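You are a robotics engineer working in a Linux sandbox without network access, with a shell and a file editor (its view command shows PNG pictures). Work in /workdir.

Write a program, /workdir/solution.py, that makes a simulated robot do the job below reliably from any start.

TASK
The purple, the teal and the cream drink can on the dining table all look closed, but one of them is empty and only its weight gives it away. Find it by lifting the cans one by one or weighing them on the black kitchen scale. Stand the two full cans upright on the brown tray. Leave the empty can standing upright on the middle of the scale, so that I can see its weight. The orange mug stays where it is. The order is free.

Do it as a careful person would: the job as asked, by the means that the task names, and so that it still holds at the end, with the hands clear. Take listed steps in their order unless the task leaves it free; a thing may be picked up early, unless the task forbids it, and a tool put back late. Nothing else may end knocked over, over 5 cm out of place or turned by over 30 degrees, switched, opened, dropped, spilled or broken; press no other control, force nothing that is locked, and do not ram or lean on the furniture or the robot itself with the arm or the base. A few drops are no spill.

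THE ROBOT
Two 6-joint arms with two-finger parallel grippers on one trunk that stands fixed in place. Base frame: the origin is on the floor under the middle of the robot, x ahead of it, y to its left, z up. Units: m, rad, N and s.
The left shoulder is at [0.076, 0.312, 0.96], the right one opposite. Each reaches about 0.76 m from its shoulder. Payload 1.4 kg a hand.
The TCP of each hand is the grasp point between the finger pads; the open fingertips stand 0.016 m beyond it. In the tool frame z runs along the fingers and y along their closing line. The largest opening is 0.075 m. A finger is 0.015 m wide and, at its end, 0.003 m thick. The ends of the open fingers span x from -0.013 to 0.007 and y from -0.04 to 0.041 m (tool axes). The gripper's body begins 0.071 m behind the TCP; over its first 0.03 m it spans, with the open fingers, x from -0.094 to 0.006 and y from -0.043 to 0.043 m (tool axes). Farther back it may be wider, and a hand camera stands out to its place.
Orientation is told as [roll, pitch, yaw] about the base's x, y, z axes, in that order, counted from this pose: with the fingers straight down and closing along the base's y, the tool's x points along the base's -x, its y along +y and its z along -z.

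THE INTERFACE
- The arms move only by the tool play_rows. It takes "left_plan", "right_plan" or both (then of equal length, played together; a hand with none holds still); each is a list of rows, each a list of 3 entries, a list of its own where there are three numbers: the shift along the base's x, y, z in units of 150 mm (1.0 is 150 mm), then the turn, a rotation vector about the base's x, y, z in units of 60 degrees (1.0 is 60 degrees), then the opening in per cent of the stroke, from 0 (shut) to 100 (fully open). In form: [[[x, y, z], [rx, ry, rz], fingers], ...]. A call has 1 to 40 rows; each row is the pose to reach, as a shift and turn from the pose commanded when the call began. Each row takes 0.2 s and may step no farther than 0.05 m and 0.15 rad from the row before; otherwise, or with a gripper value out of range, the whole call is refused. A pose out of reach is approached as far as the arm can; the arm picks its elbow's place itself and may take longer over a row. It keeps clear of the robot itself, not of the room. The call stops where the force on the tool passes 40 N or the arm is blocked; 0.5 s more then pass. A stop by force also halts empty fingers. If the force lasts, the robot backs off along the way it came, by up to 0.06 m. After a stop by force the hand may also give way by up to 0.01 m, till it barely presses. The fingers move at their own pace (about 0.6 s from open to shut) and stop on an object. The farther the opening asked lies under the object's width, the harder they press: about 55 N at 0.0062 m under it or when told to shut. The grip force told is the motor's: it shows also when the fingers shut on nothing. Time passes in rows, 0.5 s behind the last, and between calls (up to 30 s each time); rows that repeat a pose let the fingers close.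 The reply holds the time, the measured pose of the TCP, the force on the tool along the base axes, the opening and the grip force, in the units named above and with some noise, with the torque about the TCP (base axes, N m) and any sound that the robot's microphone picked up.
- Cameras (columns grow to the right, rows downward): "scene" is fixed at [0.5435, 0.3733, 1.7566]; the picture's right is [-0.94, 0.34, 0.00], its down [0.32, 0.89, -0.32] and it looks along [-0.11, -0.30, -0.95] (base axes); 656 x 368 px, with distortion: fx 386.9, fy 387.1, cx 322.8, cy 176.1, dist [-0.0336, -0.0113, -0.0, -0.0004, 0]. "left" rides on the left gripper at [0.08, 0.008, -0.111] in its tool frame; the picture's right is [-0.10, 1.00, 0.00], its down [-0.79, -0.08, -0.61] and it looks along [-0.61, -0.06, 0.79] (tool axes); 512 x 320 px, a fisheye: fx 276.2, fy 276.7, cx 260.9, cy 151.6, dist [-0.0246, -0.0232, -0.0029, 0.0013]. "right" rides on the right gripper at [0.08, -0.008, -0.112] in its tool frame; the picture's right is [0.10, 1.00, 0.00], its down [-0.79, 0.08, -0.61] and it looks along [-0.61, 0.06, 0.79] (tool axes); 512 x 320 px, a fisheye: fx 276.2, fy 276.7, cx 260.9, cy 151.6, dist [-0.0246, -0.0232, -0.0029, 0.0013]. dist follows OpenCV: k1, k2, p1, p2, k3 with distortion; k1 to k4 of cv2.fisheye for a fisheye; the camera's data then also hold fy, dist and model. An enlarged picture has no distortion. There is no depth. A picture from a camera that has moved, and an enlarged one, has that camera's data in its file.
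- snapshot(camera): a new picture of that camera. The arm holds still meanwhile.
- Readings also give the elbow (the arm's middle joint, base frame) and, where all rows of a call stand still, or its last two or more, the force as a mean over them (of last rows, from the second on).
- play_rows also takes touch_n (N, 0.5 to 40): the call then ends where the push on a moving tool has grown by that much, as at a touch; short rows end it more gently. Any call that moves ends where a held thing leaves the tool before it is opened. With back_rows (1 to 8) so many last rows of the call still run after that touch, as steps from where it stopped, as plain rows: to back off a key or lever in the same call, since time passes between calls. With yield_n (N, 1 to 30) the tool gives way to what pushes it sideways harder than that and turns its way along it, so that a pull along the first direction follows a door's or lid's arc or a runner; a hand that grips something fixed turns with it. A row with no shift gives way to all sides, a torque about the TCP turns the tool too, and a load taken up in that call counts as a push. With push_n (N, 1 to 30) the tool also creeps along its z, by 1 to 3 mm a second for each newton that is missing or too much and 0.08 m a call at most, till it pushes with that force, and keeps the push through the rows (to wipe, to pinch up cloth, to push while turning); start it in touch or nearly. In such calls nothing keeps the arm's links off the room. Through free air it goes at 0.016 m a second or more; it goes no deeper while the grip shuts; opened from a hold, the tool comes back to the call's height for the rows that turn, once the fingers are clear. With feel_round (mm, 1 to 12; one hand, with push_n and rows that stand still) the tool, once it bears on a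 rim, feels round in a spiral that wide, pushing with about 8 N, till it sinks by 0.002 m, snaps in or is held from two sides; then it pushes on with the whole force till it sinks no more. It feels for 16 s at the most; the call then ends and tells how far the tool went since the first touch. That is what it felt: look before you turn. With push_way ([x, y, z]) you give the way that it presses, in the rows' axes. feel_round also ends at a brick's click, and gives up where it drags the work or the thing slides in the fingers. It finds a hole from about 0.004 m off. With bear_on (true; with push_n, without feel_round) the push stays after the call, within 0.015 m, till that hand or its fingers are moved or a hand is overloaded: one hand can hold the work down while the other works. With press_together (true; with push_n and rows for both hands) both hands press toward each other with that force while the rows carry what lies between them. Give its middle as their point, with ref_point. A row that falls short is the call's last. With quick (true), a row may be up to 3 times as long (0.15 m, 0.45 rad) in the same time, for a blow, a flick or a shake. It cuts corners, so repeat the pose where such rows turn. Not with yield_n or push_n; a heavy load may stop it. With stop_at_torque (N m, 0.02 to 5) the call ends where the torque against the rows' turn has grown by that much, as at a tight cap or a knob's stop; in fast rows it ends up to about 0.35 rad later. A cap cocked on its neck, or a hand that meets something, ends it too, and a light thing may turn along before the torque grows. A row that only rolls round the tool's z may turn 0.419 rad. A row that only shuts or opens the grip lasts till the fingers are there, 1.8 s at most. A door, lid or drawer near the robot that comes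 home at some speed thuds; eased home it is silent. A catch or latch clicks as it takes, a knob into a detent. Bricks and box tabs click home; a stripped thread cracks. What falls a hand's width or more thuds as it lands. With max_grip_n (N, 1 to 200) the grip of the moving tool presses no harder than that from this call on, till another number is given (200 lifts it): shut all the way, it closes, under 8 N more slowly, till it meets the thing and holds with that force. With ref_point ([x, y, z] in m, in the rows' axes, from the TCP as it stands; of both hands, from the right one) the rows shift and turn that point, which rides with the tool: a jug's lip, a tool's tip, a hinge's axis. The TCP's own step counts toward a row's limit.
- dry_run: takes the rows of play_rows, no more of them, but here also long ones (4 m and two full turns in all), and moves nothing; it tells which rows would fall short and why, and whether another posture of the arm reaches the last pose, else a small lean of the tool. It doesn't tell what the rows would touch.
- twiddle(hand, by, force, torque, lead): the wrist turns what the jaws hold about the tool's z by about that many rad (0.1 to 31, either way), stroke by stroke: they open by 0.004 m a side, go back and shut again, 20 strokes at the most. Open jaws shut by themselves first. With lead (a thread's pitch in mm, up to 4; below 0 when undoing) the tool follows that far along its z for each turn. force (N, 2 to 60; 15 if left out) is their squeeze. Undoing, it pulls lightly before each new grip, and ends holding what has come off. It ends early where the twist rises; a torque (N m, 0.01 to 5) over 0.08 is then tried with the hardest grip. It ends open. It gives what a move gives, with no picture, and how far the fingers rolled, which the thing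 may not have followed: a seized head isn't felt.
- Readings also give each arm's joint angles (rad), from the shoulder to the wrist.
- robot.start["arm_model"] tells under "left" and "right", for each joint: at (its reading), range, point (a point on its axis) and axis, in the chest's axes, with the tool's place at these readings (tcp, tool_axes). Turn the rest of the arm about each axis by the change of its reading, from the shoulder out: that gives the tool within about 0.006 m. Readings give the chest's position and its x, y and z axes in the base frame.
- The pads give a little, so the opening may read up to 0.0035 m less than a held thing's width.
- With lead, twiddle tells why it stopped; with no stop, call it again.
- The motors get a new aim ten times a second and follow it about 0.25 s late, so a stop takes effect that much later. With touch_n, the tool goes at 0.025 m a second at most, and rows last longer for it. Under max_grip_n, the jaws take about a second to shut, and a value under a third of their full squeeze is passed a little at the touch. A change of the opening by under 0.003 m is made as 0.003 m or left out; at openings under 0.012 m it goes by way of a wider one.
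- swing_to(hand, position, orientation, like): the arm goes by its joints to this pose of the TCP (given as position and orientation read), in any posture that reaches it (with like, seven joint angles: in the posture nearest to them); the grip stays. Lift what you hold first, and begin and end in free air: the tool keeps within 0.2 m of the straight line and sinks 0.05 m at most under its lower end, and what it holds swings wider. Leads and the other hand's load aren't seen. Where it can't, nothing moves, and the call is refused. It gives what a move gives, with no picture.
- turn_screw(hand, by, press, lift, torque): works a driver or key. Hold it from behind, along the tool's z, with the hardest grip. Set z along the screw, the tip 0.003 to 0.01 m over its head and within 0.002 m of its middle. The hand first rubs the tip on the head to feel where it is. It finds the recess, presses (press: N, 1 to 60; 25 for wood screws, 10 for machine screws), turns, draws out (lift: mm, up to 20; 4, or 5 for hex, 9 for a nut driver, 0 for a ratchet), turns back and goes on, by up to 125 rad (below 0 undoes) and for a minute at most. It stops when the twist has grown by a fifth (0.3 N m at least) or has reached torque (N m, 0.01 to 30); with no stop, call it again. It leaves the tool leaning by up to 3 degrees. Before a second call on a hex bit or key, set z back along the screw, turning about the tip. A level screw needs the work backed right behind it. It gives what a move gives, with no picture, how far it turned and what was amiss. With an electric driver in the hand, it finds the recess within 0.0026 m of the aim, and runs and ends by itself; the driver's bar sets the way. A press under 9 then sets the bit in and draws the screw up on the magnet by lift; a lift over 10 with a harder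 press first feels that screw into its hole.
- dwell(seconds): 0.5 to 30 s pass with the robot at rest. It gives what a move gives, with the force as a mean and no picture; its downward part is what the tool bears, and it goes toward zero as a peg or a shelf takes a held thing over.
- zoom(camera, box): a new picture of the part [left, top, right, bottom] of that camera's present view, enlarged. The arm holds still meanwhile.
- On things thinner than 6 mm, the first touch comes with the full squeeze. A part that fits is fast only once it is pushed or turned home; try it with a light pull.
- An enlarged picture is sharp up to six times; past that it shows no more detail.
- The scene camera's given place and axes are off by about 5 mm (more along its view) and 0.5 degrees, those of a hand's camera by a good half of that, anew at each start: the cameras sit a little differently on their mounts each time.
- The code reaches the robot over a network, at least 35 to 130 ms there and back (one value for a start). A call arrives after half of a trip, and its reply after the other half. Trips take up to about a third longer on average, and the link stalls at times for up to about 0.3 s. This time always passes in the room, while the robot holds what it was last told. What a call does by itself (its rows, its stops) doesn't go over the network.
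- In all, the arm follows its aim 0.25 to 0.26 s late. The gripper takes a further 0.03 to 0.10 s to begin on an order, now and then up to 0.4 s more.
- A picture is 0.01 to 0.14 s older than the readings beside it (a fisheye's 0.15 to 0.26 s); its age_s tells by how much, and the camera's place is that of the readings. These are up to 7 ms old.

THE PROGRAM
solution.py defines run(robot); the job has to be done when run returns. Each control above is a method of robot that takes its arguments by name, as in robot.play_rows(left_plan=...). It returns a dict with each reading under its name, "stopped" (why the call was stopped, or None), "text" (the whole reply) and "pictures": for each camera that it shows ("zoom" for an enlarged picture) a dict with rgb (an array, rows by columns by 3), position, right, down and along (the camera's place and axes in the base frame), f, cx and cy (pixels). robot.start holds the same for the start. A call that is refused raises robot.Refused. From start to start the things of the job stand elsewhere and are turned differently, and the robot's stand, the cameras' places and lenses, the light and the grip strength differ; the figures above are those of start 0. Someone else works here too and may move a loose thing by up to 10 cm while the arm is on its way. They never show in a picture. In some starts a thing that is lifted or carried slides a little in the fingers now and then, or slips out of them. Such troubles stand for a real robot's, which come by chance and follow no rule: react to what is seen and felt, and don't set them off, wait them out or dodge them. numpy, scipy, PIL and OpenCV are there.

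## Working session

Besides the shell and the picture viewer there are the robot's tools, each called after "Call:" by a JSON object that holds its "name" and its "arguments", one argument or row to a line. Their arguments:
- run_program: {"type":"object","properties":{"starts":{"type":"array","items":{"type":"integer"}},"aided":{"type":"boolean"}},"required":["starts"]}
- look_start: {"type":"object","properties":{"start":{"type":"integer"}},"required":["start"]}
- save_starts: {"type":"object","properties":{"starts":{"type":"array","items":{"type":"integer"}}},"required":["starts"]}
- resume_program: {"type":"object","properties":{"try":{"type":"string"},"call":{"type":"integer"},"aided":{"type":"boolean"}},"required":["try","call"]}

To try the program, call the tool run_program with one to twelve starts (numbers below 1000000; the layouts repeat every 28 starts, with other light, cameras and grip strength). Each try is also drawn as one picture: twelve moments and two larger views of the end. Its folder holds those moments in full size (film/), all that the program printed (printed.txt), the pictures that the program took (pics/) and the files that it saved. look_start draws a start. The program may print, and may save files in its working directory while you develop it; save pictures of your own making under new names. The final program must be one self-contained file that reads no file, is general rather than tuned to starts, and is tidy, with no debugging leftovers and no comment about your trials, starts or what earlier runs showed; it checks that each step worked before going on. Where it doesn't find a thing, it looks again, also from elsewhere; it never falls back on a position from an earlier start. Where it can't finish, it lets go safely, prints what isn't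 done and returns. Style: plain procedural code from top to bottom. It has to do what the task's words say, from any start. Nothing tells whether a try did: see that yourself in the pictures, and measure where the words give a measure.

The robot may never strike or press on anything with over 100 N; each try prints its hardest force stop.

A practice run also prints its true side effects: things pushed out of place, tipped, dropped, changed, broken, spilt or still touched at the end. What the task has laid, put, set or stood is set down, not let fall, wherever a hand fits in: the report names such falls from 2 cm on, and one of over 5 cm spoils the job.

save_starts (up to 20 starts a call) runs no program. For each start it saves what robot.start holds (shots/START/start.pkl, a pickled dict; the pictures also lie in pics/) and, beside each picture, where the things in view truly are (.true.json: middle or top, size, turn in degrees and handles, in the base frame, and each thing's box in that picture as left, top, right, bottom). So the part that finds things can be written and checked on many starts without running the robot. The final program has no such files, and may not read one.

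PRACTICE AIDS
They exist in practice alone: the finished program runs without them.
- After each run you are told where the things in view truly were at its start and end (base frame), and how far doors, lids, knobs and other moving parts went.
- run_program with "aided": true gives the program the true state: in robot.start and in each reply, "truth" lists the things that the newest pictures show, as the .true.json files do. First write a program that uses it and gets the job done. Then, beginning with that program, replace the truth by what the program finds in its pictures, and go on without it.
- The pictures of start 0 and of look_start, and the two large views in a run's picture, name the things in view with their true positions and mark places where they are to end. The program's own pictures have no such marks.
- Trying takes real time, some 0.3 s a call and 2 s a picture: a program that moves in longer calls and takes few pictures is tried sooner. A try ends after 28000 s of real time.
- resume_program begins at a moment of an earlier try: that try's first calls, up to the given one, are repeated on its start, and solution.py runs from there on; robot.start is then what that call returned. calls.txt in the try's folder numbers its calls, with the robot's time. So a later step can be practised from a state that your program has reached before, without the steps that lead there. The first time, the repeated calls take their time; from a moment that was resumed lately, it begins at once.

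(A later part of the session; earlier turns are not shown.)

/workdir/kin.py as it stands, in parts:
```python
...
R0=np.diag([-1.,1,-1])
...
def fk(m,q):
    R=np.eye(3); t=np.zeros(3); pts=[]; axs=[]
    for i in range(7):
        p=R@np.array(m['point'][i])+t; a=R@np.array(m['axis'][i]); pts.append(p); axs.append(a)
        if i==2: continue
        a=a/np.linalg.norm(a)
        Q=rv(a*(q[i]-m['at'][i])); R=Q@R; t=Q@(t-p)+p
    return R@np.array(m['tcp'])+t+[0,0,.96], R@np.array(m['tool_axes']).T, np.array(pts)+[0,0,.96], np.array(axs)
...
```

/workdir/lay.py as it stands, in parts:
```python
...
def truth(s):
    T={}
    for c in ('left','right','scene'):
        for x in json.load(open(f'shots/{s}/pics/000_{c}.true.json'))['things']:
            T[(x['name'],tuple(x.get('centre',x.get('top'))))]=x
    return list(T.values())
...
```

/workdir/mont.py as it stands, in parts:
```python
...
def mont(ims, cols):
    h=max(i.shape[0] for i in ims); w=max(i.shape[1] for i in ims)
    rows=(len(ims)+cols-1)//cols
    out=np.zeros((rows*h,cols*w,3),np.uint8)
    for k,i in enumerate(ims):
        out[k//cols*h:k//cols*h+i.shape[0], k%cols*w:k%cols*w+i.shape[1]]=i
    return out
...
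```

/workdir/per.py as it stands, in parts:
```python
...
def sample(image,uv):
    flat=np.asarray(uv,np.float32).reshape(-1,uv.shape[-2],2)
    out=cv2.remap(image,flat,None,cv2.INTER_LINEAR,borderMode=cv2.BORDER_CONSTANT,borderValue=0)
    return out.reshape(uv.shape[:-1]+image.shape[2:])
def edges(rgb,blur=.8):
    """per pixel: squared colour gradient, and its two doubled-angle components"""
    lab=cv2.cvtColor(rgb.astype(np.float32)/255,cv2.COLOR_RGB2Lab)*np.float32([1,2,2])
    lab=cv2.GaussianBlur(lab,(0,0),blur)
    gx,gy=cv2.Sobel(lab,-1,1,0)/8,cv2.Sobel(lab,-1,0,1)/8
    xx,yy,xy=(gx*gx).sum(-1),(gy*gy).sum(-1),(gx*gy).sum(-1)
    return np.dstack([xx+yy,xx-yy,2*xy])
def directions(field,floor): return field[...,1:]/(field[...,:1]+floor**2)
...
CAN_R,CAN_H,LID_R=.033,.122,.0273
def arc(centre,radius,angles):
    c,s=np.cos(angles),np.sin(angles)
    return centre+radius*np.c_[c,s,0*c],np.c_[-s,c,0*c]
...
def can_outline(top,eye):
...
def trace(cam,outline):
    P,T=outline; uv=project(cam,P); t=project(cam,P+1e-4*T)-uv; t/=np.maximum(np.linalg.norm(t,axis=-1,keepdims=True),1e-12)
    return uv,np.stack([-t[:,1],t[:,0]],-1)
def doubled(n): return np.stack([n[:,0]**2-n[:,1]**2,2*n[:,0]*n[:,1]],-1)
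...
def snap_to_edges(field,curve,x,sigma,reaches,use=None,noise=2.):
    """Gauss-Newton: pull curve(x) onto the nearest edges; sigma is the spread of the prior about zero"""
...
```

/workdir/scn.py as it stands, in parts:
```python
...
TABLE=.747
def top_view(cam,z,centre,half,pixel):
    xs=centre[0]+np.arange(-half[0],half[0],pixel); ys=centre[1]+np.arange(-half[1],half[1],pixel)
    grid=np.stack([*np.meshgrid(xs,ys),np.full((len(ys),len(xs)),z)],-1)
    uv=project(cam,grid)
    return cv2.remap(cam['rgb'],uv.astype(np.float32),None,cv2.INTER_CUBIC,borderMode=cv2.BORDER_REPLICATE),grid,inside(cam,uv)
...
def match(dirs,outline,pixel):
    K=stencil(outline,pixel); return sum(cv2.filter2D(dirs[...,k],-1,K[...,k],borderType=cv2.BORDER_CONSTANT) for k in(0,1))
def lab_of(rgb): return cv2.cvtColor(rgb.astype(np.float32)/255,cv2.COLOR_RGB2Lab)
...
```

```bash
cd /workdir && cat scn.py && cat kin.py && cat exp/base.py && cat exp/e3.py && cat lay.py mont.py
```

```text
import pickle,sys,json
from per import *
from viz import mont
TABLE=.747
def top_view(cam,z,centre,half,pixel):
    xs=centre[0]+np.arange(-half[0],half[0],pixel); ys=centre[1]+np.arange(-half[1],half[1],pixel)
    grid=np.stack([*np.meshgrid(xs,ys),np.full((len(ys),len(xs)),z)],-1)
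    uv=project(cam,grid)
    return cv2.remap(cam['rgb'],uv.astype(np.float32),None,cv2.INTER_CUBIC,borderMode=cv2.BORDER_REPLICATE),grid,inside(cam,uv)
def stencil(outline,pixel):
    P,T=outline; r=int(np.abs(P).max()/pixel)+2; K=np.zeros((2*r+1,2*r+1,2),np.float32)
    ij=np.round(P[:,:2]/pixel).astype(int)+r
    np.add.at(K,(ij[:,1],ij[:,0]),-doubled(T)/len(P)); return K
def match(dirs,outline,pixel):
    K=stencil(outline,pixel); return sum(cv2.filter2D(dirs[...,k],-1,K[...,k],borderType=cv2.BORDER_CONSTANT) for k in(0,1))
def lab_of(rgb): return cv2.cvtColor(rgb.astype(np.float32)/255,cv2.COLOR_RGB2Lab)
def lids(cam,n=6):
    px=.0015
    view,grid,seen=top_view(cam,TABLE+CAN_H,(.55,.02),(.33,.34),px)
    dirs=directions(edges(view,.8),2.)*seen[...,None]
    s=match(dirs,arc(np.zeros(3),.0268,np.linspace(0,2*np.pi,120,endpoint=False)),px)
    lab=lab_of(view); warm=cv2.blur(lab[...,2],(21,21)); red=cv2.blur(lab[...,1],(21,21)); out=[]
    for _ in range(n):
        i,j=np.unravel_index(s.argmax(),s.shape); out.append((s[i,j],grid[i,j],warm[i,j],red[i,j])); cv2.circle(s,(int(j),int(i)),int(.05/px),-1,-1)
    return out
def boxes(cam,half,z,inset):
    px=.002
    view,grid,seen=top_view(cam,z,(.62,.02),(.33,.40),px)
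    dirs=cv2.GaussianBlur(directions(edges(view,.8),2.)*seen[...,None],(0,0),1.); C=[]
    for yaw in np.radians(np.arange(0,180,3)):
        s=match(dirs,box_outline(np.zeros(3),yaw,np.array(half)-inset,step=.002),px)
        i,j=np.unravel_index(s.argmax(),s.shape); C.append((s[i,j],grid[i,j],yaw))
    C.sort(key=lambda c:-c[0]); b=C[0]
    other=[c for c in C if np.linalg.norm(c[1]-b[1])>.03][0]
    return b,other
if __name__=='__main__':
  np.set_printoptions(precision=1,suppress=True,linewidth=190)
  for s in (0,2,4,5,7,8,10,12,15,16,22,24):
    L=dict(pickle.load(open(f'runs/005_start{s}/log.pkl','rb'))[::-1])
    from lay import truth
    T=truth(s); cans=[np.array(x['centre'][:2]) for x in T if x['name'].endswith(' can')]
    for tag in('scene','cans'):
        cam=list(L[tag]['pictures'].values())[0]
        print(s,tag,'f%4.0f'%cam['f'],' | '.join('%.2f b%3.0f a%2.0f d%3.0f'%(sc,w,r,1e3*min(np.linalg.norm(p[:2]-c) for c in cans)) for sc,p,w,r in lids(cam,5)))
    cam=L['scene']['pictures']['scene']; o=''
    for name,half,z,inset in(('amenity tray',(.12,.07),.769,.003),('kitchen scale',(.085,.11),.765,0.001)):
        t=[x for x in T if x['name']==name][0]; b,other=boxes(cam,half,z,inset)
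        o+='   %s %.2f (%.2f) %s %.0f'%(name,b[0],other[0],(b[1][:2]-t['centre'][:2])*1e3,(np.degrees(b[2])-t['yaw']+90)%180-90)
    print(o)
import pickle, json, numpy as np
from scipy.spatial.transform import Rotation as Rot
R0=np.diag([-1.,1,-1])
def rv(v): return Rot.from_rotvec(v).as_matrix()
def fk(m,q):
    R=np.eye(3); t=np.zeros(3); pts=[]; axs=[]
    for i in range(7):
        p=R@np.array(m['point'][i])+t; a=R@np.array(m['axis'][i]); pts.append(p); axs.append(a)
        if i==2: continue
        a=a/np.linalg.norm(a)
        Q=rv(a*(q[i]-m['at'][i])); R=Q@R; t=Q@(t-p)+p
    return R@np.array(m['tcp'])+t+[0,0,.96], R@np.array(m['tool_axes']).T, np.array(pts)+[0,0,.96], np.array(axs)
def ik(m,p,R,q0=None):
    q=np.array(m['at'] if q0 is None else q0,float); lo,hi=np.array(m['range']).T
    for it in range(80):
        pp,RR,pts,axs=fk(m,q)
        e=np.r_[p-pp,0.3*Rot.from_matrix(R@RR.T).as_rotvec()]
        if np.linalg.norm(e)<2e-4: break
        J=np.r_[np.cross(axs,pp-pts).T,0.3*axs.T]
        dq=J.T@np.linalg.solve(J@J.T+1e-4*np.eye(6),e)
        dq*=min(1,0.4/np.abs(dq).max())
        q=np.clip(q+dq,lo,hi)
    return q,np.linalg.norm(e)
def pose(yaw,tilt): return rv([0,0,yaw])@rv([0,-tilt,0])@R0
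if __name__=='__main__':
    np.set_printoptions(precision=3,suppress=True,linewidth=150)
    d=pickle.load(open('shots/0/start.pkl','rb')); m=d['arm_model']['left']
    q=np.array([0,0,0,np.pi/2,np.pi/2,np.pi/2,0]); print(fk(m,q))
    print(fk(d['arm_model']['right'],q))
    for tilt in (0,20,30,40,45,50,60,70,80):
        for z in (0.83,0.87,0.92,0.98):
            ok=[];q0=None
            for r in np.arange(0.1,0.85,0.01):
                q,e=ik(m,np.array([0.06+r,0.3,z]),pose(0,np.radians(tilt)),[0,0.5,0,1.5,0.5,1.57,0])
                if e<1e-3: ok.append((r,q))
            print(tilt,z,round(ok[0][0],2),ok[0][1],round(ok[-1][0],2),ok[-1][1])
import numpy as np, pickle, cv2, time
from scipy.spatial.transform import Rotation as Rot
np.set_printoptions(precision=4,suppress=True,linewidth=170)
R0=np.diag([-1.,1,-1]); BASE={'left':np.array([.06,.3]),'right':np.array([.06,-.3])}
def rv(v): return Rot.from_rotvec(v).as_matrix()
def pose(yaw,tilt): return rv([0,0,yaw])@rv([0,-tilt,0])@R0
S={'log':[],'grip':{'left':100,'right':100}}
def note(tag,r):
    S['r']=r; S['log'].append((tag,r)); return r
def cur(h):
    r=S['r']; return np.array(r[h+'_position']), Rot.from_euler('xyz',r[h+'_orientation']).as_matrix()@R0
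def show(tag,h):
    r=S['r']; print(tag,'t',r['time_s'],r[h+'_position'],r[h+'_orientation'],'F',r[h+'_force'],'T',r[h+'_wrist_torque'],'w',r[h+'_grip_width'],r[h+'_gripper_force'],r['stopped'],list(r.get('pictures',{})))
def rel(robot,h,dp,dr=(0,0,0),step=.03,hold=0,grip=None,tag='',**kw):
    dp=np.array(dp,float);dr=np.array(dr,float)
    if grip is not None: S['grip'][h]=grip
    n=max(1,int(np.ceil(max(np.linalg.norm(dp)/step,np.linalg.norm(dr)/.12))))
    rows=[[list(dp*k/n/.15),list(dr*k/n/(np.pi/3)),S['grip'][h]] for k in list(range(1,n+1))+[n]*hold]
    note(tag,robot.play_rows(**{h+'_plan':rows},**kw)); show(tag,h)
def goto(robot,h,p,R,**kw):
    p0,Rc=cur(h); rel(robot,h,np.array(p)-p0,Rot.from_matrix(R@Rc.T).as_rotvec(),**kw)
    p1,R1=cur(h); print('     err',p1-p,np.degrees(Rot.from_matrix(R1@R.T).as_rotvec()))
def snap(robot,c,tag=''):
    r=robot.snapshot(camera=c); S['log'].append((tag,r)); 
    return r
def save(): pickle.dump(S['log'],open('log.pkl','wb'))
def things(r): 
    t=r['truth']; return t['things'] if isinstance(t,dict) else t
def project(c,P):
    d=np.asarray(P,float)-c['position']; x,y,z=d@c['right'],d@c['down'],d@c['along']
    return np.stack([c['cx']+c['f']*x/z,c['cy']+c['f']*y/z],-1)
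def zoom_on(robot,P,tag):
    uv=project(robot.start['pictures']['scene'],P); lo=np.maximum(uv.min(0),0); hi=np.minimum(uv.max(0),[656,368])
    r=robot.zoom(camera='scene',box=[int(lo[0]),int(lo[1]),int(hi[0]),int(hi[1])]); S['log'].append((tag,r)); return r
def box(x0,x1,y0,y1,z0=.747,z1=.87): return [[x,y,z] for x in(x0,x1) for y in(y0,y1) for z in(z0,z1)]
def run(robot):
    note('start',robot.start)
    rng=np.random.default_rng(int(robot.start['pictures']['scene']['f']*10))
    PARK={'left':([.22,.52,1.02],pose(.9,.3)),'right':([.22,-.52,1.02],pose(-.9,.3))}
    try:
        for h in PARK: goto(robot,h,*PARK[h],tag='park',step=.045)
        r=snap(robot,'scene','scene'); T=things(r)
        zoom_on(robot,box(.26,.56,-.28,.32),'cans')
        zoom_on(robot,box(.42,.9,-.28,.32,z1=.77),'far')
        cans=sorted([np.array(x['centre']) for x in T if x['name'].endswith(' can')],key=lambda c:-c[1])
        for h,ids in(('left',(0,1,2)),('right',(2,1,0))):
            for k in ids:
                can=cans[k]; d=can[:2]-BASE[h]; D=np.linalg.norm(d); yaw=np.arctan2(d[1],d[0])
                if D>.62: continue
                tilt=rng.uniform(28 if D<.55 else 40,32 if D<.33 else 45 if D<.4 else 62)
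                R=pose(yaw,np.radians(tilt)); z=.915+max(0,tilt-45)*.0012
                p=np.r_[can[:2]-.05*d/D,z]
                goto(robot,h,p+[0,0,.05],R,tag='high',step=.045); goto(robot,h,p,R,tag='look',hold=1); snap(robot,h,f'look {h} {k}')
                rel(robot,h,[0,0,.06])
            goto(robot,h,*PARK[h],tag='park',step=.045)
    finally: save()
import json, numpy as np, cv2
from mont import mont
L=np.array([.06,.3]);R=np.array([.06,-.3])
def truth(s):
    T={}
    for c in ('left','right','scene'):
        for x in json.load(open(f'shots/{s}/pics/000_{c}.true.json'))['things']:
            T[(x['name'],tuple(x.get('centre',x.get('top'))))]=x
    return list(T.values())
if __name__=='__main__':
  ims=[]
  for s in range(28):
    t=truth(s)
    tr=[x for x in t if x['name']=='amenity tray'][0]; pan=np.array([x for x in t if x['name']=='kitchen scale pan'][0]['top'][:2])
    cans=sorted([np.array(x['centre'][:2]) for x in t if x['name'].endswith(' can')],key=lambda c:-c[1])
    a=np.radians(tr['yaw']);u=np.array([np.cos(a),np.sin(a)]); u*=np.sign(u[0]); c=np.array(tr['centre'][:2])
    n=np.linalg.norm
    gap=min(n(cans[i]-cans[j]) for i in range(3) for j in range(i))
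    print(s,'trayL %.2f %.2f R %.2f %.2f'%(n(c-.06*u-L),n(c+.02*u-L),n(c-.06*u-R),n(c+.02*u-R)),'scale L %.2f R %.2f'%(n(pan-L),n(pan-R)),'cans L',[round(float(n(k-L)),2) for k in cans],'R',[round(float(n(k-R)),2) for k in cans],'gap %.3f'%gap, {x['name'] for x in t}-{'amenity tray','kitchen scale pan','drink can','empty can','kitchen scale','kitchen scale tare button'})
    im=np.full((300,280,3),255,np.uint8); P=lambda p:(int(140-p[1]*330),int(295-p[0]*330))
    v=np.array([-u[1],u[0]])
    cv2.polylines(im,[np.array([P(c+i*.12*u+j*.07*v) for i,j in((1,1),(1,-1),(-1,-1),(-1,1))])],True,(0,100,160),2)
    cv2.rectangle(im,P(pan+[.085,.128]),P(pan+[-.085,-.092]),(0,0,0),2)
    for k in cans: cv2.circle(im,P(k),11,(200,0,0),-1)
    for k in (L,R): cv2.circle(im,P(k),5,(0,0,200),-1)
    cv2.putText(im,str(s),(5,20),0,.6,(0,0,0),2); ims.append(im)
  cv2.imwrite('pics/lay.png',mont(ims,7))
import pickle, sys, numpy as np, cv2
def mont(ims, cols):
    h=max(i.shape[0] for i in ims); w=max(i.shape[1] for i in ims)
    rows=(len(ims)+cols-1)//cols
    out=np.zeros((rows*h,cols*w,3),np.uint8)
    for k,i in enumerate(ims):
        out[k//cols*h:k//cols*h+i.shape[0], k%cols*w:k%cols*w+i.shape[1]]=i
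    return out
if __name__=='__main__':
  for b in range(0,40,9):
    ims=[]
    for s in range(b,min(b+9,40)):
        d=pickle.load(open(f'shots/{s}/start.pkl','rb'))
        im=d['pictures']['scene']['rgb'][:,:,::-1].copy()
        cv2.putText(im,str(s),(5,25),0,0.9,(0,0,255),2)
        ims.append(im)
    cv2.imwrite(f'pics/m{b}.png',mont(ims,3))
```

```bash
cd /workdir && python - <<'E'
import re
s=open('lay.py').read()
s=s.replace("    return list(T.values())\n","""    T=list(T.values())
    if not any(x['name']=='kitchen scale' for x in T):
        p=[x for x in T if x['name']=='kitchen scale pan'][0]
        T.append(dict(name='kitchen scale',centre=[p['top'][0],p['top'][1]+.018,.756],yaw=0,size=[.17,.22,.018],foot_top_z=[.747,.765]))
    return T
""")
open('lay.py','w').write(s)
E
python scn.py; python -c "
from lay import truth
for x in truth(0): print(x)"
```

```text
0 scene f 387 0.74 b -1 a-0 d  7 | 0.71 b -2 a-0 d 11 | 0.66 b -4 a 3 d159 | 0.65 b -4 a 4 d144 | 0.65 b -4 a 4 d 66
0 cans f 567 0.84 b -1 a-0 d  7 | 0.83 b -1 a-0 d  7 | 0.76 b -3 a-0 d  5 | 0.60 b -3 a 4 d159 | 0.59 b -4 a 4 d 65
   amenity tray 0.88 (0.60) [-4.  7.] 0   kitchen scale 0.90 (0.60) [-6.  5.] 0
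2 scene f 368 0.80 b -8 a 1 d 16 | 0.80 b -5 a 0 d 15 | 0.78 b -5 a 1 d 16 | 0.61 b -6 a 4 d257 | 0.60 b -7 a 4 d222
2 cans f 564 0.87 b -8 a 1 d 16 | 0.84 b -5 a 1 d 16 | 0.82 b -5 a 1 d 16 | 0.55 b -7 a 4 d222 | 0.54 b -6 a 4 d257
   amenity tray 0.76 (0.55) [13. 10.] -1   kitchen scale 0.92 (0.58) [12. 11.] 0
4 scene f 496 0.84 b -7 a-0 d  9 | 0.81 b -3 a-0 d 10 | 0.77 b -7 a-0 d  5 | 0.57 b -4 a 3 d189 | 0.50 b -2 a 3 d179
4 cans f 586 0.86 b -7 a-0 d  5 | 0.84 b -3 a-0 d 11 | 0.82 b -7 a 0 d  5 | 0.55 b -4 a 3 d189 | 0.49 b -2 a 3 d177
   amenity tray 0.75 (0.55) [ 1. -5.] 1   kitchen scale 0.87 (0.47) [-2. -9.] 0
5 scene f 500 0.75 b -6 a-1 d 14 | 0.71 b -4 a-1 d 11 | 0.71 b  0 a-1 d496 | 0.65 b -5 a-2 d 13 | 0.64 b -5 a12 d 62
5 cans f1362 0.88 b -7 a-1 d 11 | 0.83 b -6 a-1 d 12 | 0.81 b -4 a-1 d  7 | 0.72 b -4 a11 d 63 | 0.62 b -2 a-10 d 66
   amenity tray 0.89 (0.73) [-4. -4.] 1   kitchen scale 0.80 (0.50) [-6. -5.] 0
7 scene f 363 0.63 b -6 a 3 d181 | 0.62 b -2 a 0 d 11 | 0.62 b -5 a 3 d 92 | 0.62 b -2 a 0 d  9 | 0.60 b -4 a 3 d107
7 cans f 588 0.84 b -1 a-0 d 11 | 0.83 b -0 a-0 d  9 | 0.80 b -2 a-0 d  9 | 0.57 b  6 a 3 d 69 | 0.56 b -6 a 3 d181
   amenity tray 0.79 (0.55) [-5. 13.] 1   kitchen scale 0.90 (0.59) [-4.  9.] 0
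8 scene f 356 0.79 b -5 a 0 d  2 | 0.77 b -5 a-0 d  3 | 0.66 b -4 a-0 d  4 | 0.51 b -2 a 4 d 66 | 0.51 b -1 a 4 d 68
8 cans f 818 0.89 b -5 a 0 d  4 | 0.87 b -5 a-0 d  3 | 0.84 b -5 a-0 d  3 | 0.50 b -2 a 4 d 66 | 0.50 b -0 a 4 d 70
   amenity tray 0.79 (0.57) [-9. -1.] -1   kitchen scale 0.91 (0.61) [-2. -1.] 0
10 scene f 372 0.81 b  0 a-2 d  8 | 0.78 b -3 a-2 d  6 | 0.63 b  2 a-2 d 10 | 0.62 b -2 a 1 d145 | 0.62 b -3 a 2 d 91
10 cans f 901 0.90 b -3 a-2 d  6 | 0.84 b  0 a-2 d  6 | 0.83 b  2 a-2 d  9 | 0.55 b -1 a 1 d217 | 0.54 b -1 a 1 d154
   amenity tray 0.80 (0.67) [ 1. -5.] 0   kitchen scale 0.78 (0.55) [ 0. -9.] 0
12 scene f 359 0.83 b -6 a-5 d  5 | 0.74 b -5 a-5 d  5 | 0.63 b -4 a-6 d  4 | 0.62 b -4 a-0 d226 | 0.62 b -4 a-0 d206
12 cans f 561 0.91 b -6 a-5 d  4 | 0.79 b -3 a-6 d  9 | 0.79 b -5 a-5 d  5 | 0.60 b -4 a 0 d212 | 0.56 b -5 a 0 d206
   amenity tray 0.84 (0.71) [-4. -5.] 0   kitchen scale 0.88 (0.59) [-6. -7.] 0
15 scene f 392 0.86 b -4 a 2 d 12 | 0.79 b -1 a 1 d397 | 0.75 b  3 a 1 d 12 | 0.74 b  0 a 1 d 12 | 0.64 b -4 a 4 d126
15 cans f 864 0.92 b -3 a 2 d 12 | 0.91 b  0 a 1 d 12 | 0.90 b  3 a 1 d 14 | 0.60 b -3 a 4 d125 | 0.58 b -2 a 4 d171
   amenity tray 0.86 (0.68) [ 0. 16.] -1   kitchen scale 0.81 (0.64) [ 0. 13.] 0
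16 scene f 500 0.79 b -4 a 0 d  4 | 0.79 b -5 a 1 d  7 | 0.74 b -2 a 0 d  4 | 0.48 b -5 a 1 d 79 | 0.47 b -4 a 1 d188
16 cans f1068 0.90 b -5 a 0 d  5 | 0.88 b -4 a 0 d  4 | 0.85 b -2 a 0 d  1 | 0.51 b -4 a 1 d 79 | 0.48 b -4 a 1 d187
   amenity tray 0.75 (0.56) [2. 0.] 1   kitchen scale 0.93 (0.57) [2. 1.] 0
22 scene f 500 0.81 b -1 a 0 d  6 | 0.81 b -1 a 0 d  6 | 0.80 b -0 a 0 d  4 | 0.47 b  3 a 0 d438 | 0.45 b -3 a 1 d 99
22 cans f1176 0.92 b -1 a 0 d  4 | 0.87 b -1 a 0 d  6 | 0.86 b -0 a 0 d  6 | 0.50 b -3 a 1 d 99 | 0.42 b -4 a 1 d162
   amenity tray 0.73 (0.55) [-2.  2.] 2   kitchen scale 0.94 (0.60) [4. 5.] 0
24 scene f 500 0.85 b -8 a-2 d  8 | 0.81 b -6 a-1 d 10 | 0.80 b -8 a-1 d  9 | 0.56 b -5 a 2 d 66 | 0.51 b -2 a 2 d 99
24 cans f 590 0.84 b -8 a-1 d  9 | 0.84 b -8 a-2 d  8 | 0.81 b -6 a-1 d  8 | 0.55 b -5 a 2 d 64 | 0.51 b -2 a 2 d100
   amenity tray 0.79 (0.54) [-10.   1.] 1   kitchen scale 0.92 (0.51) [-10.  -1.] 0
{'name': 'drink can', 'centre': [0.44, 0.163, 0.808], 'size': [0.066, 0.066, 0.122], 'yaw': 156.0, 'tilt': 0, 'foot_top_z': [0.747, 0.869], 'box': [323, 194, 351, 229]}
{'name': 'amenity tray', 'centre': [0.648, 0.211, 0.758], 'size': [0.24, 0.14, 0.022], 'yaw': 153.0, 'tilt': 0, 'foot_top_z': [0.747, 0.769], 'box': [213, 229, 316, 296]}
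{'name': 'drink can', 'centre': [0.445, -0.126, 0.808], 'size': [0.066, 0.066, 0.122], 'yaw': 49.0, 'tilt': 0, 'foot_top_z': [0.747, 0.869], 'box': [283, 94, 310, 134]}
{'name': 'empty can', 'centre': [0.383, 0.03, 0.808], 'size': [0.066, 0.066, 0.122], 'yaw': -151.0, 'tilt': 0, 'foot_top_z': [0.747, 0.869], 'box': [326, 138, 353, 176]}
{'name': 'kitchen scale pan', 'top': [0.63, -0.081, 0.765], 'size': [0.146, 0.14], 'yaw': 180.0}
{'name': 'kitchen scale tare button', 'centre': [0.575, 0.023, 0.766], 'handles': [[0.575, 0.023, 0.768]], 'moves': 'slides', 'axis': [0.0, 0.0, -1.0], 'now': -0.0, 'shut_open': [0.0, 0.002], 'box': [266, 181, 274, 188]}
{'name': 'kitchen scale', 'centre': [0.63, -0.063, 0.756], 'size': [0.17, 0.22, 0.018], 'yaw': 180.0, 'tilt': 0, 'foot_top_z': [0.747, 0.765], 'box': [203, 122, 281, 209]}
```

View /workdir/pics/lay.png

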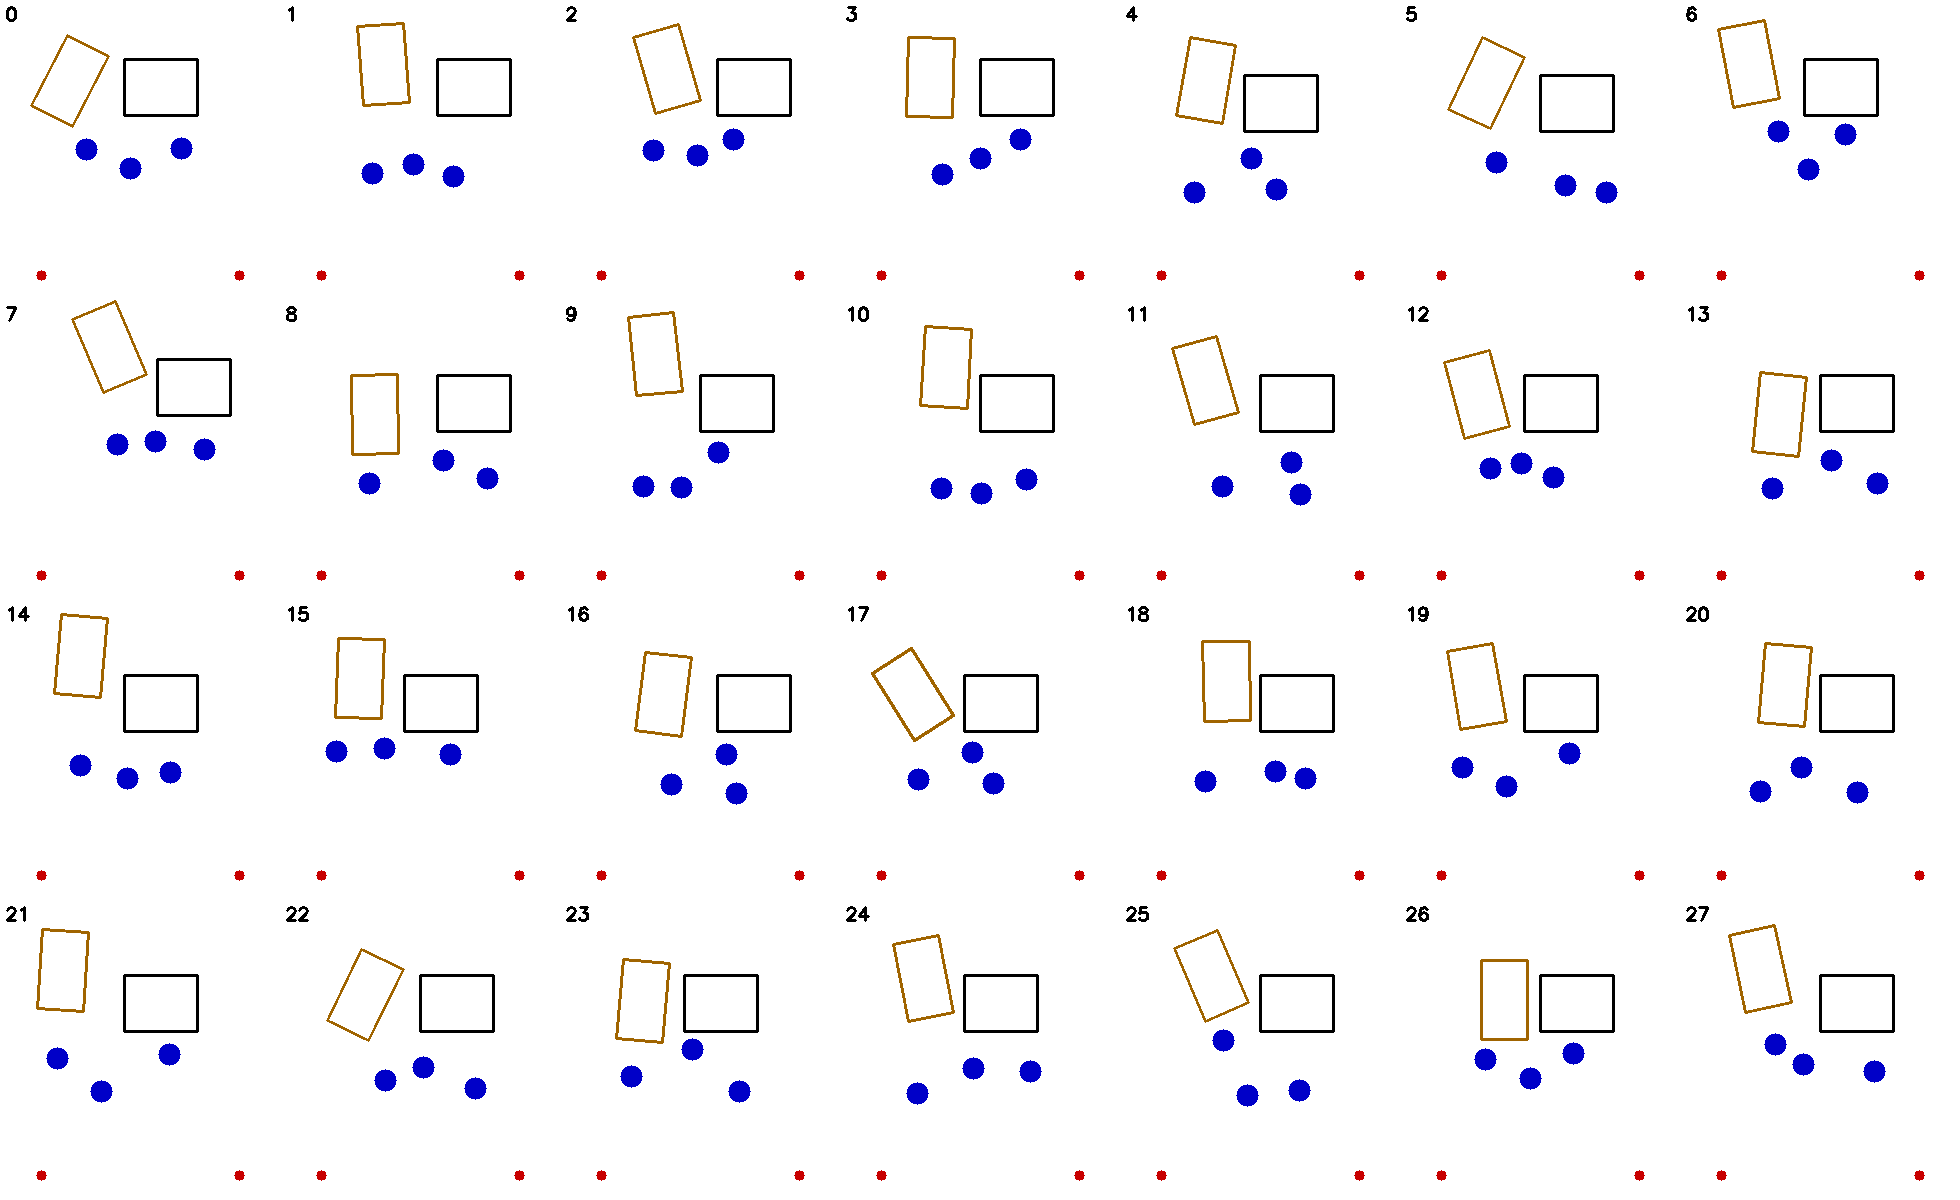

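```bash
cd /workdir && python - <<'E'
import pickle,cv2,numpy as np
from mont import mont
ims=[]
for s in (0,5,7,10,15,24):
    L=dict(pickle.load(open(f'runs/005_start{s}/log.pkl','rb'))[::-1])
    ims.append(L['scene']['pictures']['scene']['rgb'][:,:,::-1].copy())
    cv2.putText(ims[-1],str(s),(5,25),0,.9,(0,0,255),2)
L=dict(pickle.load(open(f'runs/005_start5/log.pkl','rb'))[::-1])
ims.append(L['cans']['pictures']['zoom']['rgb'][:,:,::-1])
ims.append(L['far']['pictures']['zoom']['rgb'][:,:,::-1])
ims.append(L['look left 0']['pictures']['left']['rgb'][::-1,::-1,::-1])
cv2.imwrite('pics/a.png',mont(ims,3))
E
```

```text
(no output)
```

View /workdir/pics/a.png

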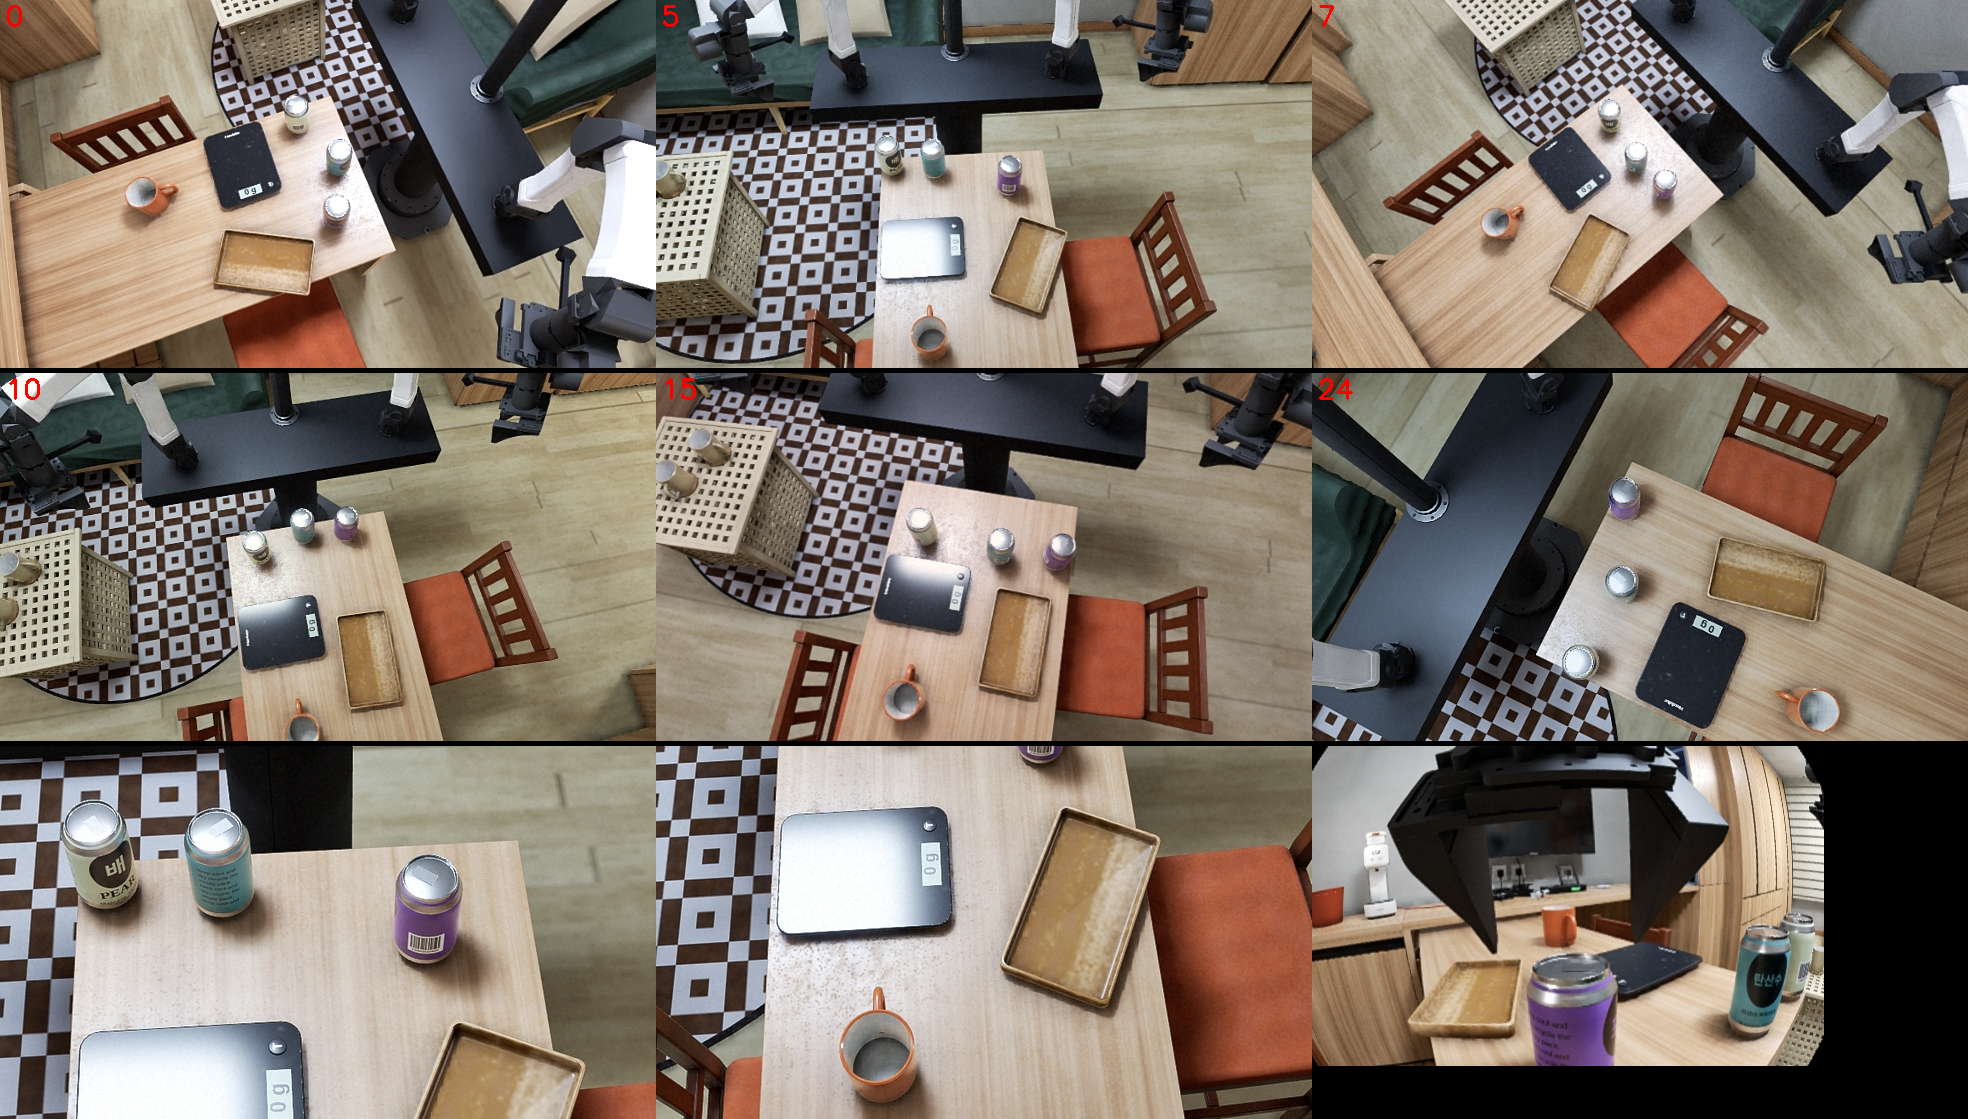

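```bash
cd /workdir && python - <<'E'
import pickle,numpy as np
from kin import *
np.set_printoptions(precision=4,suppress=True,linewidth=150)
d=pickle.load(open('shots/0/start.pkl','rb'))
print([k for k in d]); print({k:(v if k!='rgb' else 0) for k,v in d['pictures']['left'].items()})
for h in('left','right'):
    m=d['arm_model'][h]; print(np.array(m['range']).T)
    p,R,pts,ax=fk(m,np.array([0,0,0,np.pi/2,np.pi/2,np.pi/2,0])); print(p,R,np.c_[pts,ax],sep='\n')
# model vs reading
E=[]
for s in (0,5,15):
  L=pickle.load(open(f'runs/005_start{s}/log.pkl','rb')); M=L[0][1]['arm_model']
  for tag,r in L:
    if tag=='look':
        for h in M:
            p,R,_,_=fk(M[h],r[h+'_joint angles']); Rr=Rot.from_euler('xyz',r[h+'_orientation']).as_matrix()@R0
            E.append(np.r_[(p-r[h+'_position'])*1e3,np.degrees(Rot.from_matrix(R@Rr.T).as_rotvec())])
print(np.abs(E).max(0))
print(L[1][1]['text'])
E
cat errmodel2.py | head -60
```

```text
['stopped', 'text', 'time_s', 'left_position', 'left_orientation', 'left_force', 'left_wrist_torque', 'left_grip_width', 'left_gripper_force', 'left_joint angles', 'left_elbow', 'right_position', 'right_orientation', 'right_force', 'right_wrist_torque', 'right_grip_width', 'right_gripper_force', 'right_joint angles', 'right_elbow', 'chest position', 'chest axes', 'pictures', 'arm_model']
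{'position': array([0.1697, 0.4839, 1.1237]), 'right': array([0.0974, 0.9952, 0.0112]), 'down': array([ 0.7878, -0.084 ,  0.6102]), 'along': array([ 0.6082, -0.0507, -0.7922]), 'f': 276.2, 'cx': 260.9, 'cy': 151.6, 'fy': 276.7, 'dist': array([-0.0246, -0.0232, -0.0029,  0.0013]), 'model': 'fisheye', 'age_s': 0.238, 'rgb': 0}
[[-2.5831 -1.5359  0.      0.0349 -1.5359  0.0349 -2.0595]
 [ 3.0194  2.0595  0.      3.0543  1.5359  3.1067  2.0595]]
[0.281  0.3    1.0437]
[[-1.     -0.     -0.    ]
 [-0.0001  1.      0.0001]
 [ 0.      0.0001 -1.    ]]
[[ 0.06    0.3     0.9191  0.      0.     -1.    ]
 [ 0.08    0.3     0.96   -0.      1.      0.    ]
 [ 0.08    0.3     0.96    0.      0.      0.    ]
 [ 0.08    0.3     1.224  -0.      1.      0.    ]
 [ 0.325   0.2999  1.284  -0.      1.      0.    ]
 [ 0.3645  0.3     1.21    1.      0.      0.    ]
 [ 0.325   0.3     1.1747  0.     -0.0001  1.    ]]
[[-2.5831 -1.5359  0.      0.0349 -1.5359  0.0349 -2.0595]
 [ 3.0194  2.0595  0.      3.0543  1.5359  3.1067  2.0595]]
[ 0.281  -0.3     1.0437]
[[-1.     -0.0001  0.    ]
 [-0.0002  1.     -0.0001]
 [-0.     -0.     -1.    ]]
[[ 0.06   -0.3     0.9191  0.      0.      1.    ]
 [ 0.08   -0.3     0.96   -0.      1.      0.    ]
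 [ 0.08   -0.3     0.96    0.      0.      0.    ]
 [ 0.08   -0.3     1.224  -0.      1.     -0.    ]
 [ 0.325  -0.3     1.284  -0.      1.     -0.    ]
 [ 0.3645 -0.3     1.21   -1.     -0.     -0.0001]
 [ 0.325  -0.3     1.1747  0.     -0.0001 -1.    ]]
[0.4544 0.4871 0.5971 0.0905 0.1512 0.1127]
time_s: 2.2
left_position: [0.2175, 0.5195, 1.0157]
left_orientation: [0.003, -0.299, 0.903]
left_force: [-2.1, -5.2, -4.3]
left_wrist_torque: [0.09, 0.05, 0.0]
left_grip_width: 0.0749
left_gripper_force: 0.0
left_joint angles: [-0.948, -0.106, 0.0, 1.773, 1.176, 1.56, -0.044]
left_elbow: [0.0551, 0.294, 1.2231]
right_position: [0.3138, -0.1075, 0.9711]
right_orientation: [0.012, 0.005, 0.005]
right_force: [0.2, 0.5, 0.1]
right_wrist_torque: [0.02, 0.02, 0.02]
right_grip_width: 0.0749
right_gripper_force: 0.1
right_joint angles: [0.569, 0.316, 0.0, 1.494, 1.33, 1.559, 0.564]
right_elbow: [0.1459, -0.245, 1.2108]
left joints allow a turn about the tool's z of: [2.094, -2.269]
chest position: [-0.0001, 0.0001, 0.96]
chest axes: [[1.0, 0.0, 0.0], [0.0, 1.0, 0.0], [0.0, 0.0, 1.0]]
import pickle,numpy as np
from kin import *
np.set_printoptions(precision=1,suppress=True,linewidth=190)
D=[d for d in pickle.load(open('errdata.pkl','rb')) if d['sc']/d['n']>.6 and d['n']>90]
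I=[0,1,3,4,5,6]
def jac(m,q):
    p,R,pts,axs=fk(m,q); return np.r_[np.cross(axs,p-pts).T,axs.T][:,I],R
SD=np.radians([.6,1,.8,1.5,1.3,2.5]); MEAN=np.radians([0,.8,0,0,0,0])
for mode,st,sb in(('start',.002,.0001),('start',.002,.003),('start',.002,.008),('starttool',.002,.0001),('none',.002,.008)):
  res=[];sol=[];loo=[];cost=0
  for s in sorted({d['s'] for d in D}):
    M=pickle.load(open(f'shots/{s}/start.pkl','rb'))['arm_model']
    for h in('left','right'):
        G=[d for d in D if d['s']==s and d['h']==h]
        if len(G)<2: continue
        A=[];b=[]; J0,R00=jac(M[h],M[h]['at']); J0[3:]=0
        for d in G:
            J,R=jac(M[h],d['q'])
            if mode=='start': J=J-J0
            if mode=='starttool': J[:3]-=R@R00.T@J0[:3]
            bb=d['x2']-J@MEAN
            J=np.c_[J*SD,np.r_[R*st,0*R],np.r_[0*R,R*.003],np.r_[np.eye(3)*sb,0*R]]
            W=np.r_[[1/.001]*3,[1/.006]*3]; A.append(J*W[:,None]); b.append(bb*W)
        def solve(A,b):
            A=np.vstack(A);b=np.concatenate(b); return np.linalg.solve(A.T@A+np.eye(A.shape[1]),A.T@b)
        x=solve(A,b); res+=[(bb-a@x)/W for a,bb in zip(A,b)]; sol.append(x)
        AA=np.vstack(A); C=AA@AA.T+np.eye(len(AA)); bb=np.concatenate(b); cost+=bb@np.linalg.solve(C,bb)+np.linalg.slogdet(C)[1]
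        x1=solve(A[:1],b[:1]); loo.append((b[-1]-A[-1]@x1)/W)
  res=np.array(res);loo=np.array(loo);sol=np.array(sol)
  print(mode,st,sb,'cost %.0f'%cost,'rms',np.sqrt((res**2).mean(0))*[1e3,1e3,1e3,57,57,57],'predict',np.sqrt((loo**2).mean(0))*[1e3,1e3,1e3,57,57,57]); print('    mean',sol.mean(0),'sd',sol.std(0))
```

```bash
cd /workdir && cat > scn2.py <<'E'
import pickle,time
from scn import *
from lay import truth
def lids(cam,mode,n=6):
    px=.002
    view,grid,seen=top_view(cam,TABLE+CAN_H,(.56,.02),(.38,.42),px)
    dirs=directions(edges(view,.7),2.)*seen[...,None]
    N=8
    S=np.stack([match(dirs,arc(np.zeros(3),.0268,np.linspace(a,a+2*np.pi/N,15,endpoint=False)),px) for a in np.arange(N)*2*np.pi/N])
    S=np.sort(S,0)
    s={0:S.mean(0),1:S[:4].mean(0),2:S[1:4].mean(0)}[mode]
    lab=lab_of(view); ch=cv2.blur(np.hypot(lab[...,1],lab[...,2]+3),(15,15))
    if mode: s=s-.01*np.maximum(ch-6,0)
    out=[]
    for _ in range(n):
        i,j=np.unravel_index(s.argmax(),s.shape); out.append((s[i,j],grid[i,j])); cv2.circle(s,(int(j),int(i)),int(.06/px),-1,-1)
    return out
def outline_score(cam,top):
    field=edges(cam['rgb']); curve=lambda x:trace(cam,can_outline(top+np.r_[x,0],cam['position']))
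    x=snap_to_edges(field,curve,[0,0],np.array([.003,.003]),(3,2,2))
    uv,n=curve(x); return (sample(directions(field,2.),uv[None])[0]*doubled(n)).sum()/len(uv)
for s in (0,2,4,5,7,8,10,12,15,16,22,24):
    L=dict(pickle.load(open(f'runs/005_start{s}/log.pkl','rb'))[::-1])
    T=truth(s); cans=[np.array(x['centre'][:2]) for x in T if x['name'].endswith(' can')]
    for tag in('scene','cans'):
      cam=list(L[tag]['pictures'].values())[0]; o=f'{s} {tag:5} '
      for mode in(0,1):
        C=lids(cam,mode); ok=[min(np.linalg.norm(p[:2]-c) for c in cans)<.02 for _,p in C]
        o+=' | %d true %.2f false %.2f'%(sum(ok),min(c[0] for c,k in zip(C,ok) if k),max(c[0] for c,k in zip(C,ok) if not k))
      O=[outline_score(cam,p) for _,p in C]
      print(o,' outline true %.2f false %.2f'%(min(c for c,k in zip(O,ok) if k),max(c for c,k in zip(O,ok) if not k)))
E
time python scn2.py
```

```text
0 scene  | 2 true 0.74 false 0.68 | 2 true 0.64 false 0.64  outline true 0.67 false 0.16
0 cans   | 3 true 0.79 false 0.67 | 3 true 0.70 false 0.57  outline true 0.70 false 0.13
2 scene  | 3 true 0.80 false 0.63 | 3 true 0.76 false 0.59  outline true 0.69 false 0.29
2 cans   | 3 true 0.86 false 0.58 | 3 true 0.81 false 0.53  outline true 0.67 false 0.18
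4 scene  | 3 true 0.76 false 0.59 | 3 true 0.69 false 0.54  outline true 0.60 false 0.20
4 cans   | 3 true 0.81 false 0.58 | 3 true 0.71 false 0.53  outline true 0.64 false 0.22
5 scene  | 3 true 0.66 false 0.77 | 3 true 0.56 false 0.68  outline true 0.56 false 0.58
5 cans   | 3 true 0.76 false 0.72 | 3 true 0.65 false 0.42  outline true 0.78 false 0.26Traceback (most recent call last):
  File "/workdir/scn2.py", line 29, in <module>
    o+=' | %d true %.2f false %.2f'%(sum(ok),min(c[0] for c,k in zip(C,ok) if k),max(c[0] for c,k in zip(C,ok) if not k))
                                             ~~~^^^^^^^^^^^^^^^^^^^^^^^^^^^^^^^^
ValueError: min() iterable argument is empty

real	0m4.292s
user	0m3.805s
sys	0m0.365s
```

```bash
cd /workdir && cat > scn2.py <<'E'
import pickle,time
from scn import *
from lay import truth
def outline_score(cam,field,dirs,top,refine):
    curve=lambda x:trace(cam,can_outline(top+np.r_[x,0],cam['position']))
    x=snap_to_edges(field,curve,[0,0],np.array([.003,.003]),(3,2,2)) if refine else [0,0]
    uv,n=curve(x); return (sample(dirs,uv[None])[0]*doubled(n)).sum()/len(uv),top+np.r_[x,0]
def lids(cam):
    px=.0015
    view,grid,seen=top_view(cam,TABLE+CAN_H,(.56,.02),(.38,.42),px)
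    dirs=directions(edges(view,.8),2.)*seen[...,None]
    s=match(dirs,arc(np.zeros(3),.0268,np.linspace(0,2*np.pi,120,endpoint=False)),px)
    peaks=(s==cv2.dilate(s,np.ones((7,7))))&(s>.4)
    field=edges(cam['rgb']); dirs=directions(field,2.)
    C=sorted((outline_score(cam,field,dirs,p,0) for p in grid[peaks]),key=lambda c:-c[0])[:15]
    C=sorted((outline_score(cam,field,dirs,p,1) for _,p in C),key=lambda c:-c[0]); out=[]
    for c in C:
        if all(np.linalg.norm(c[1]-o[1])>.06 for o in out): out.append(c)
    return out,peaks.sum()
for s in (0,2,4,5,7,8,10,12,15,16,22,24):
    L=dict(pickle.load(open(f'runs/005_start{s}/log.pkl','rb'))[::-1])
    T=truth(s); cans=[np.array(x['centre'][:2]) for x in T if x['name'].endswith(' can')]; o=f'{s:2} '
    for tag in('scene','cans'):
      cam=list(L[tag]['pictures'].values())[0]
      C,n=lids(cam)
      o+=' || %3d '%n+' '.join('%.2f(%3.0f)'%(sc,1e3*min(np.linalg.norm(p[:2]-c) for c in cans)) for sc,p in C[:4])
    print(o)
E
time python scn2.py
```

```text
 0  ||  91 0.77(  8) 0.70(  8) 0.68(  7) 0.56( 62) ||  70 0.82(  8) 0.76(  9) 0.70(  7) 0.38(168)
 2  ||  43 0.78( 11) 0.77( 17) 0.69( 15) 0.50(238) ||  17 0.78( 17) 0.75( 16) 0.67( 16) 0.46(400)
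 4  ||  16 0.74(  6) 0.72(  7) 0.59(  9) 0.29(415) ||  17 0.78(  6) 0.70(  7) 0.64(  8) 0.33(210)
 5  ||  37 0.77( 11) 0.74( 12) 0.57(503) 0.57( 12) ||  15 0.88( 10) 0.84( 11) 0.78( 11) 0.33( 55)
 7  ||  66 0.74(  9) 0.68(  9) 0.66( 10) 0.56( 68) ||  44 0.79( 10) 0.79( 10) 0.75( 10) 0.55(288)
 8  ||  38 0.73(  2) 0.71(  2) 0.70(  3) 0.55(418) ||  10 0.81(  3) 0.72(  3) 0.71(  4) 0.16(183)
10  ||  42 0.76(  8) 0.74( 10) 0.63(  9) 0.54(471) ||  21 0.83(  9) 0.77(  7) 0.75(  8) 0.26( 64)
12  ||  51 0.71(  7) 0.66(  6) 0.66(  6) 0.51(277) ||  33 0.80(  8) 0.75(  6) 0.74(  6) 0.42(418)
15  || 129 0.80( 12) 0.70( 12) 0.68( 12) 0.57(397) ||  75 0.85( 13) 0.78( 12) 0.76( 12) 0.28( 69)
16  ||  14 0.80(  7) 0.68(  5) 0.62(  4) 0.46(389) ||   9 0.78(  4) 0.77(  4) 0.69(  3) 0.19(188)
22  ||  15 0.74(  7) 0.74(  6) 0.72(  6) 0.60(440) ||   8 0.84(  4) 0.82(  7) 0.82(  5) 0.12(162)
24  ||  19 0.79(  9) 0.69(  9) 0.66(  8) 0.44(114) ||  20 0.82(  9) 0.71(  8) 0.69(  9) 0.44(115)
real	0m4.246s
user	0m3.842s
sys	0m0.494s
```

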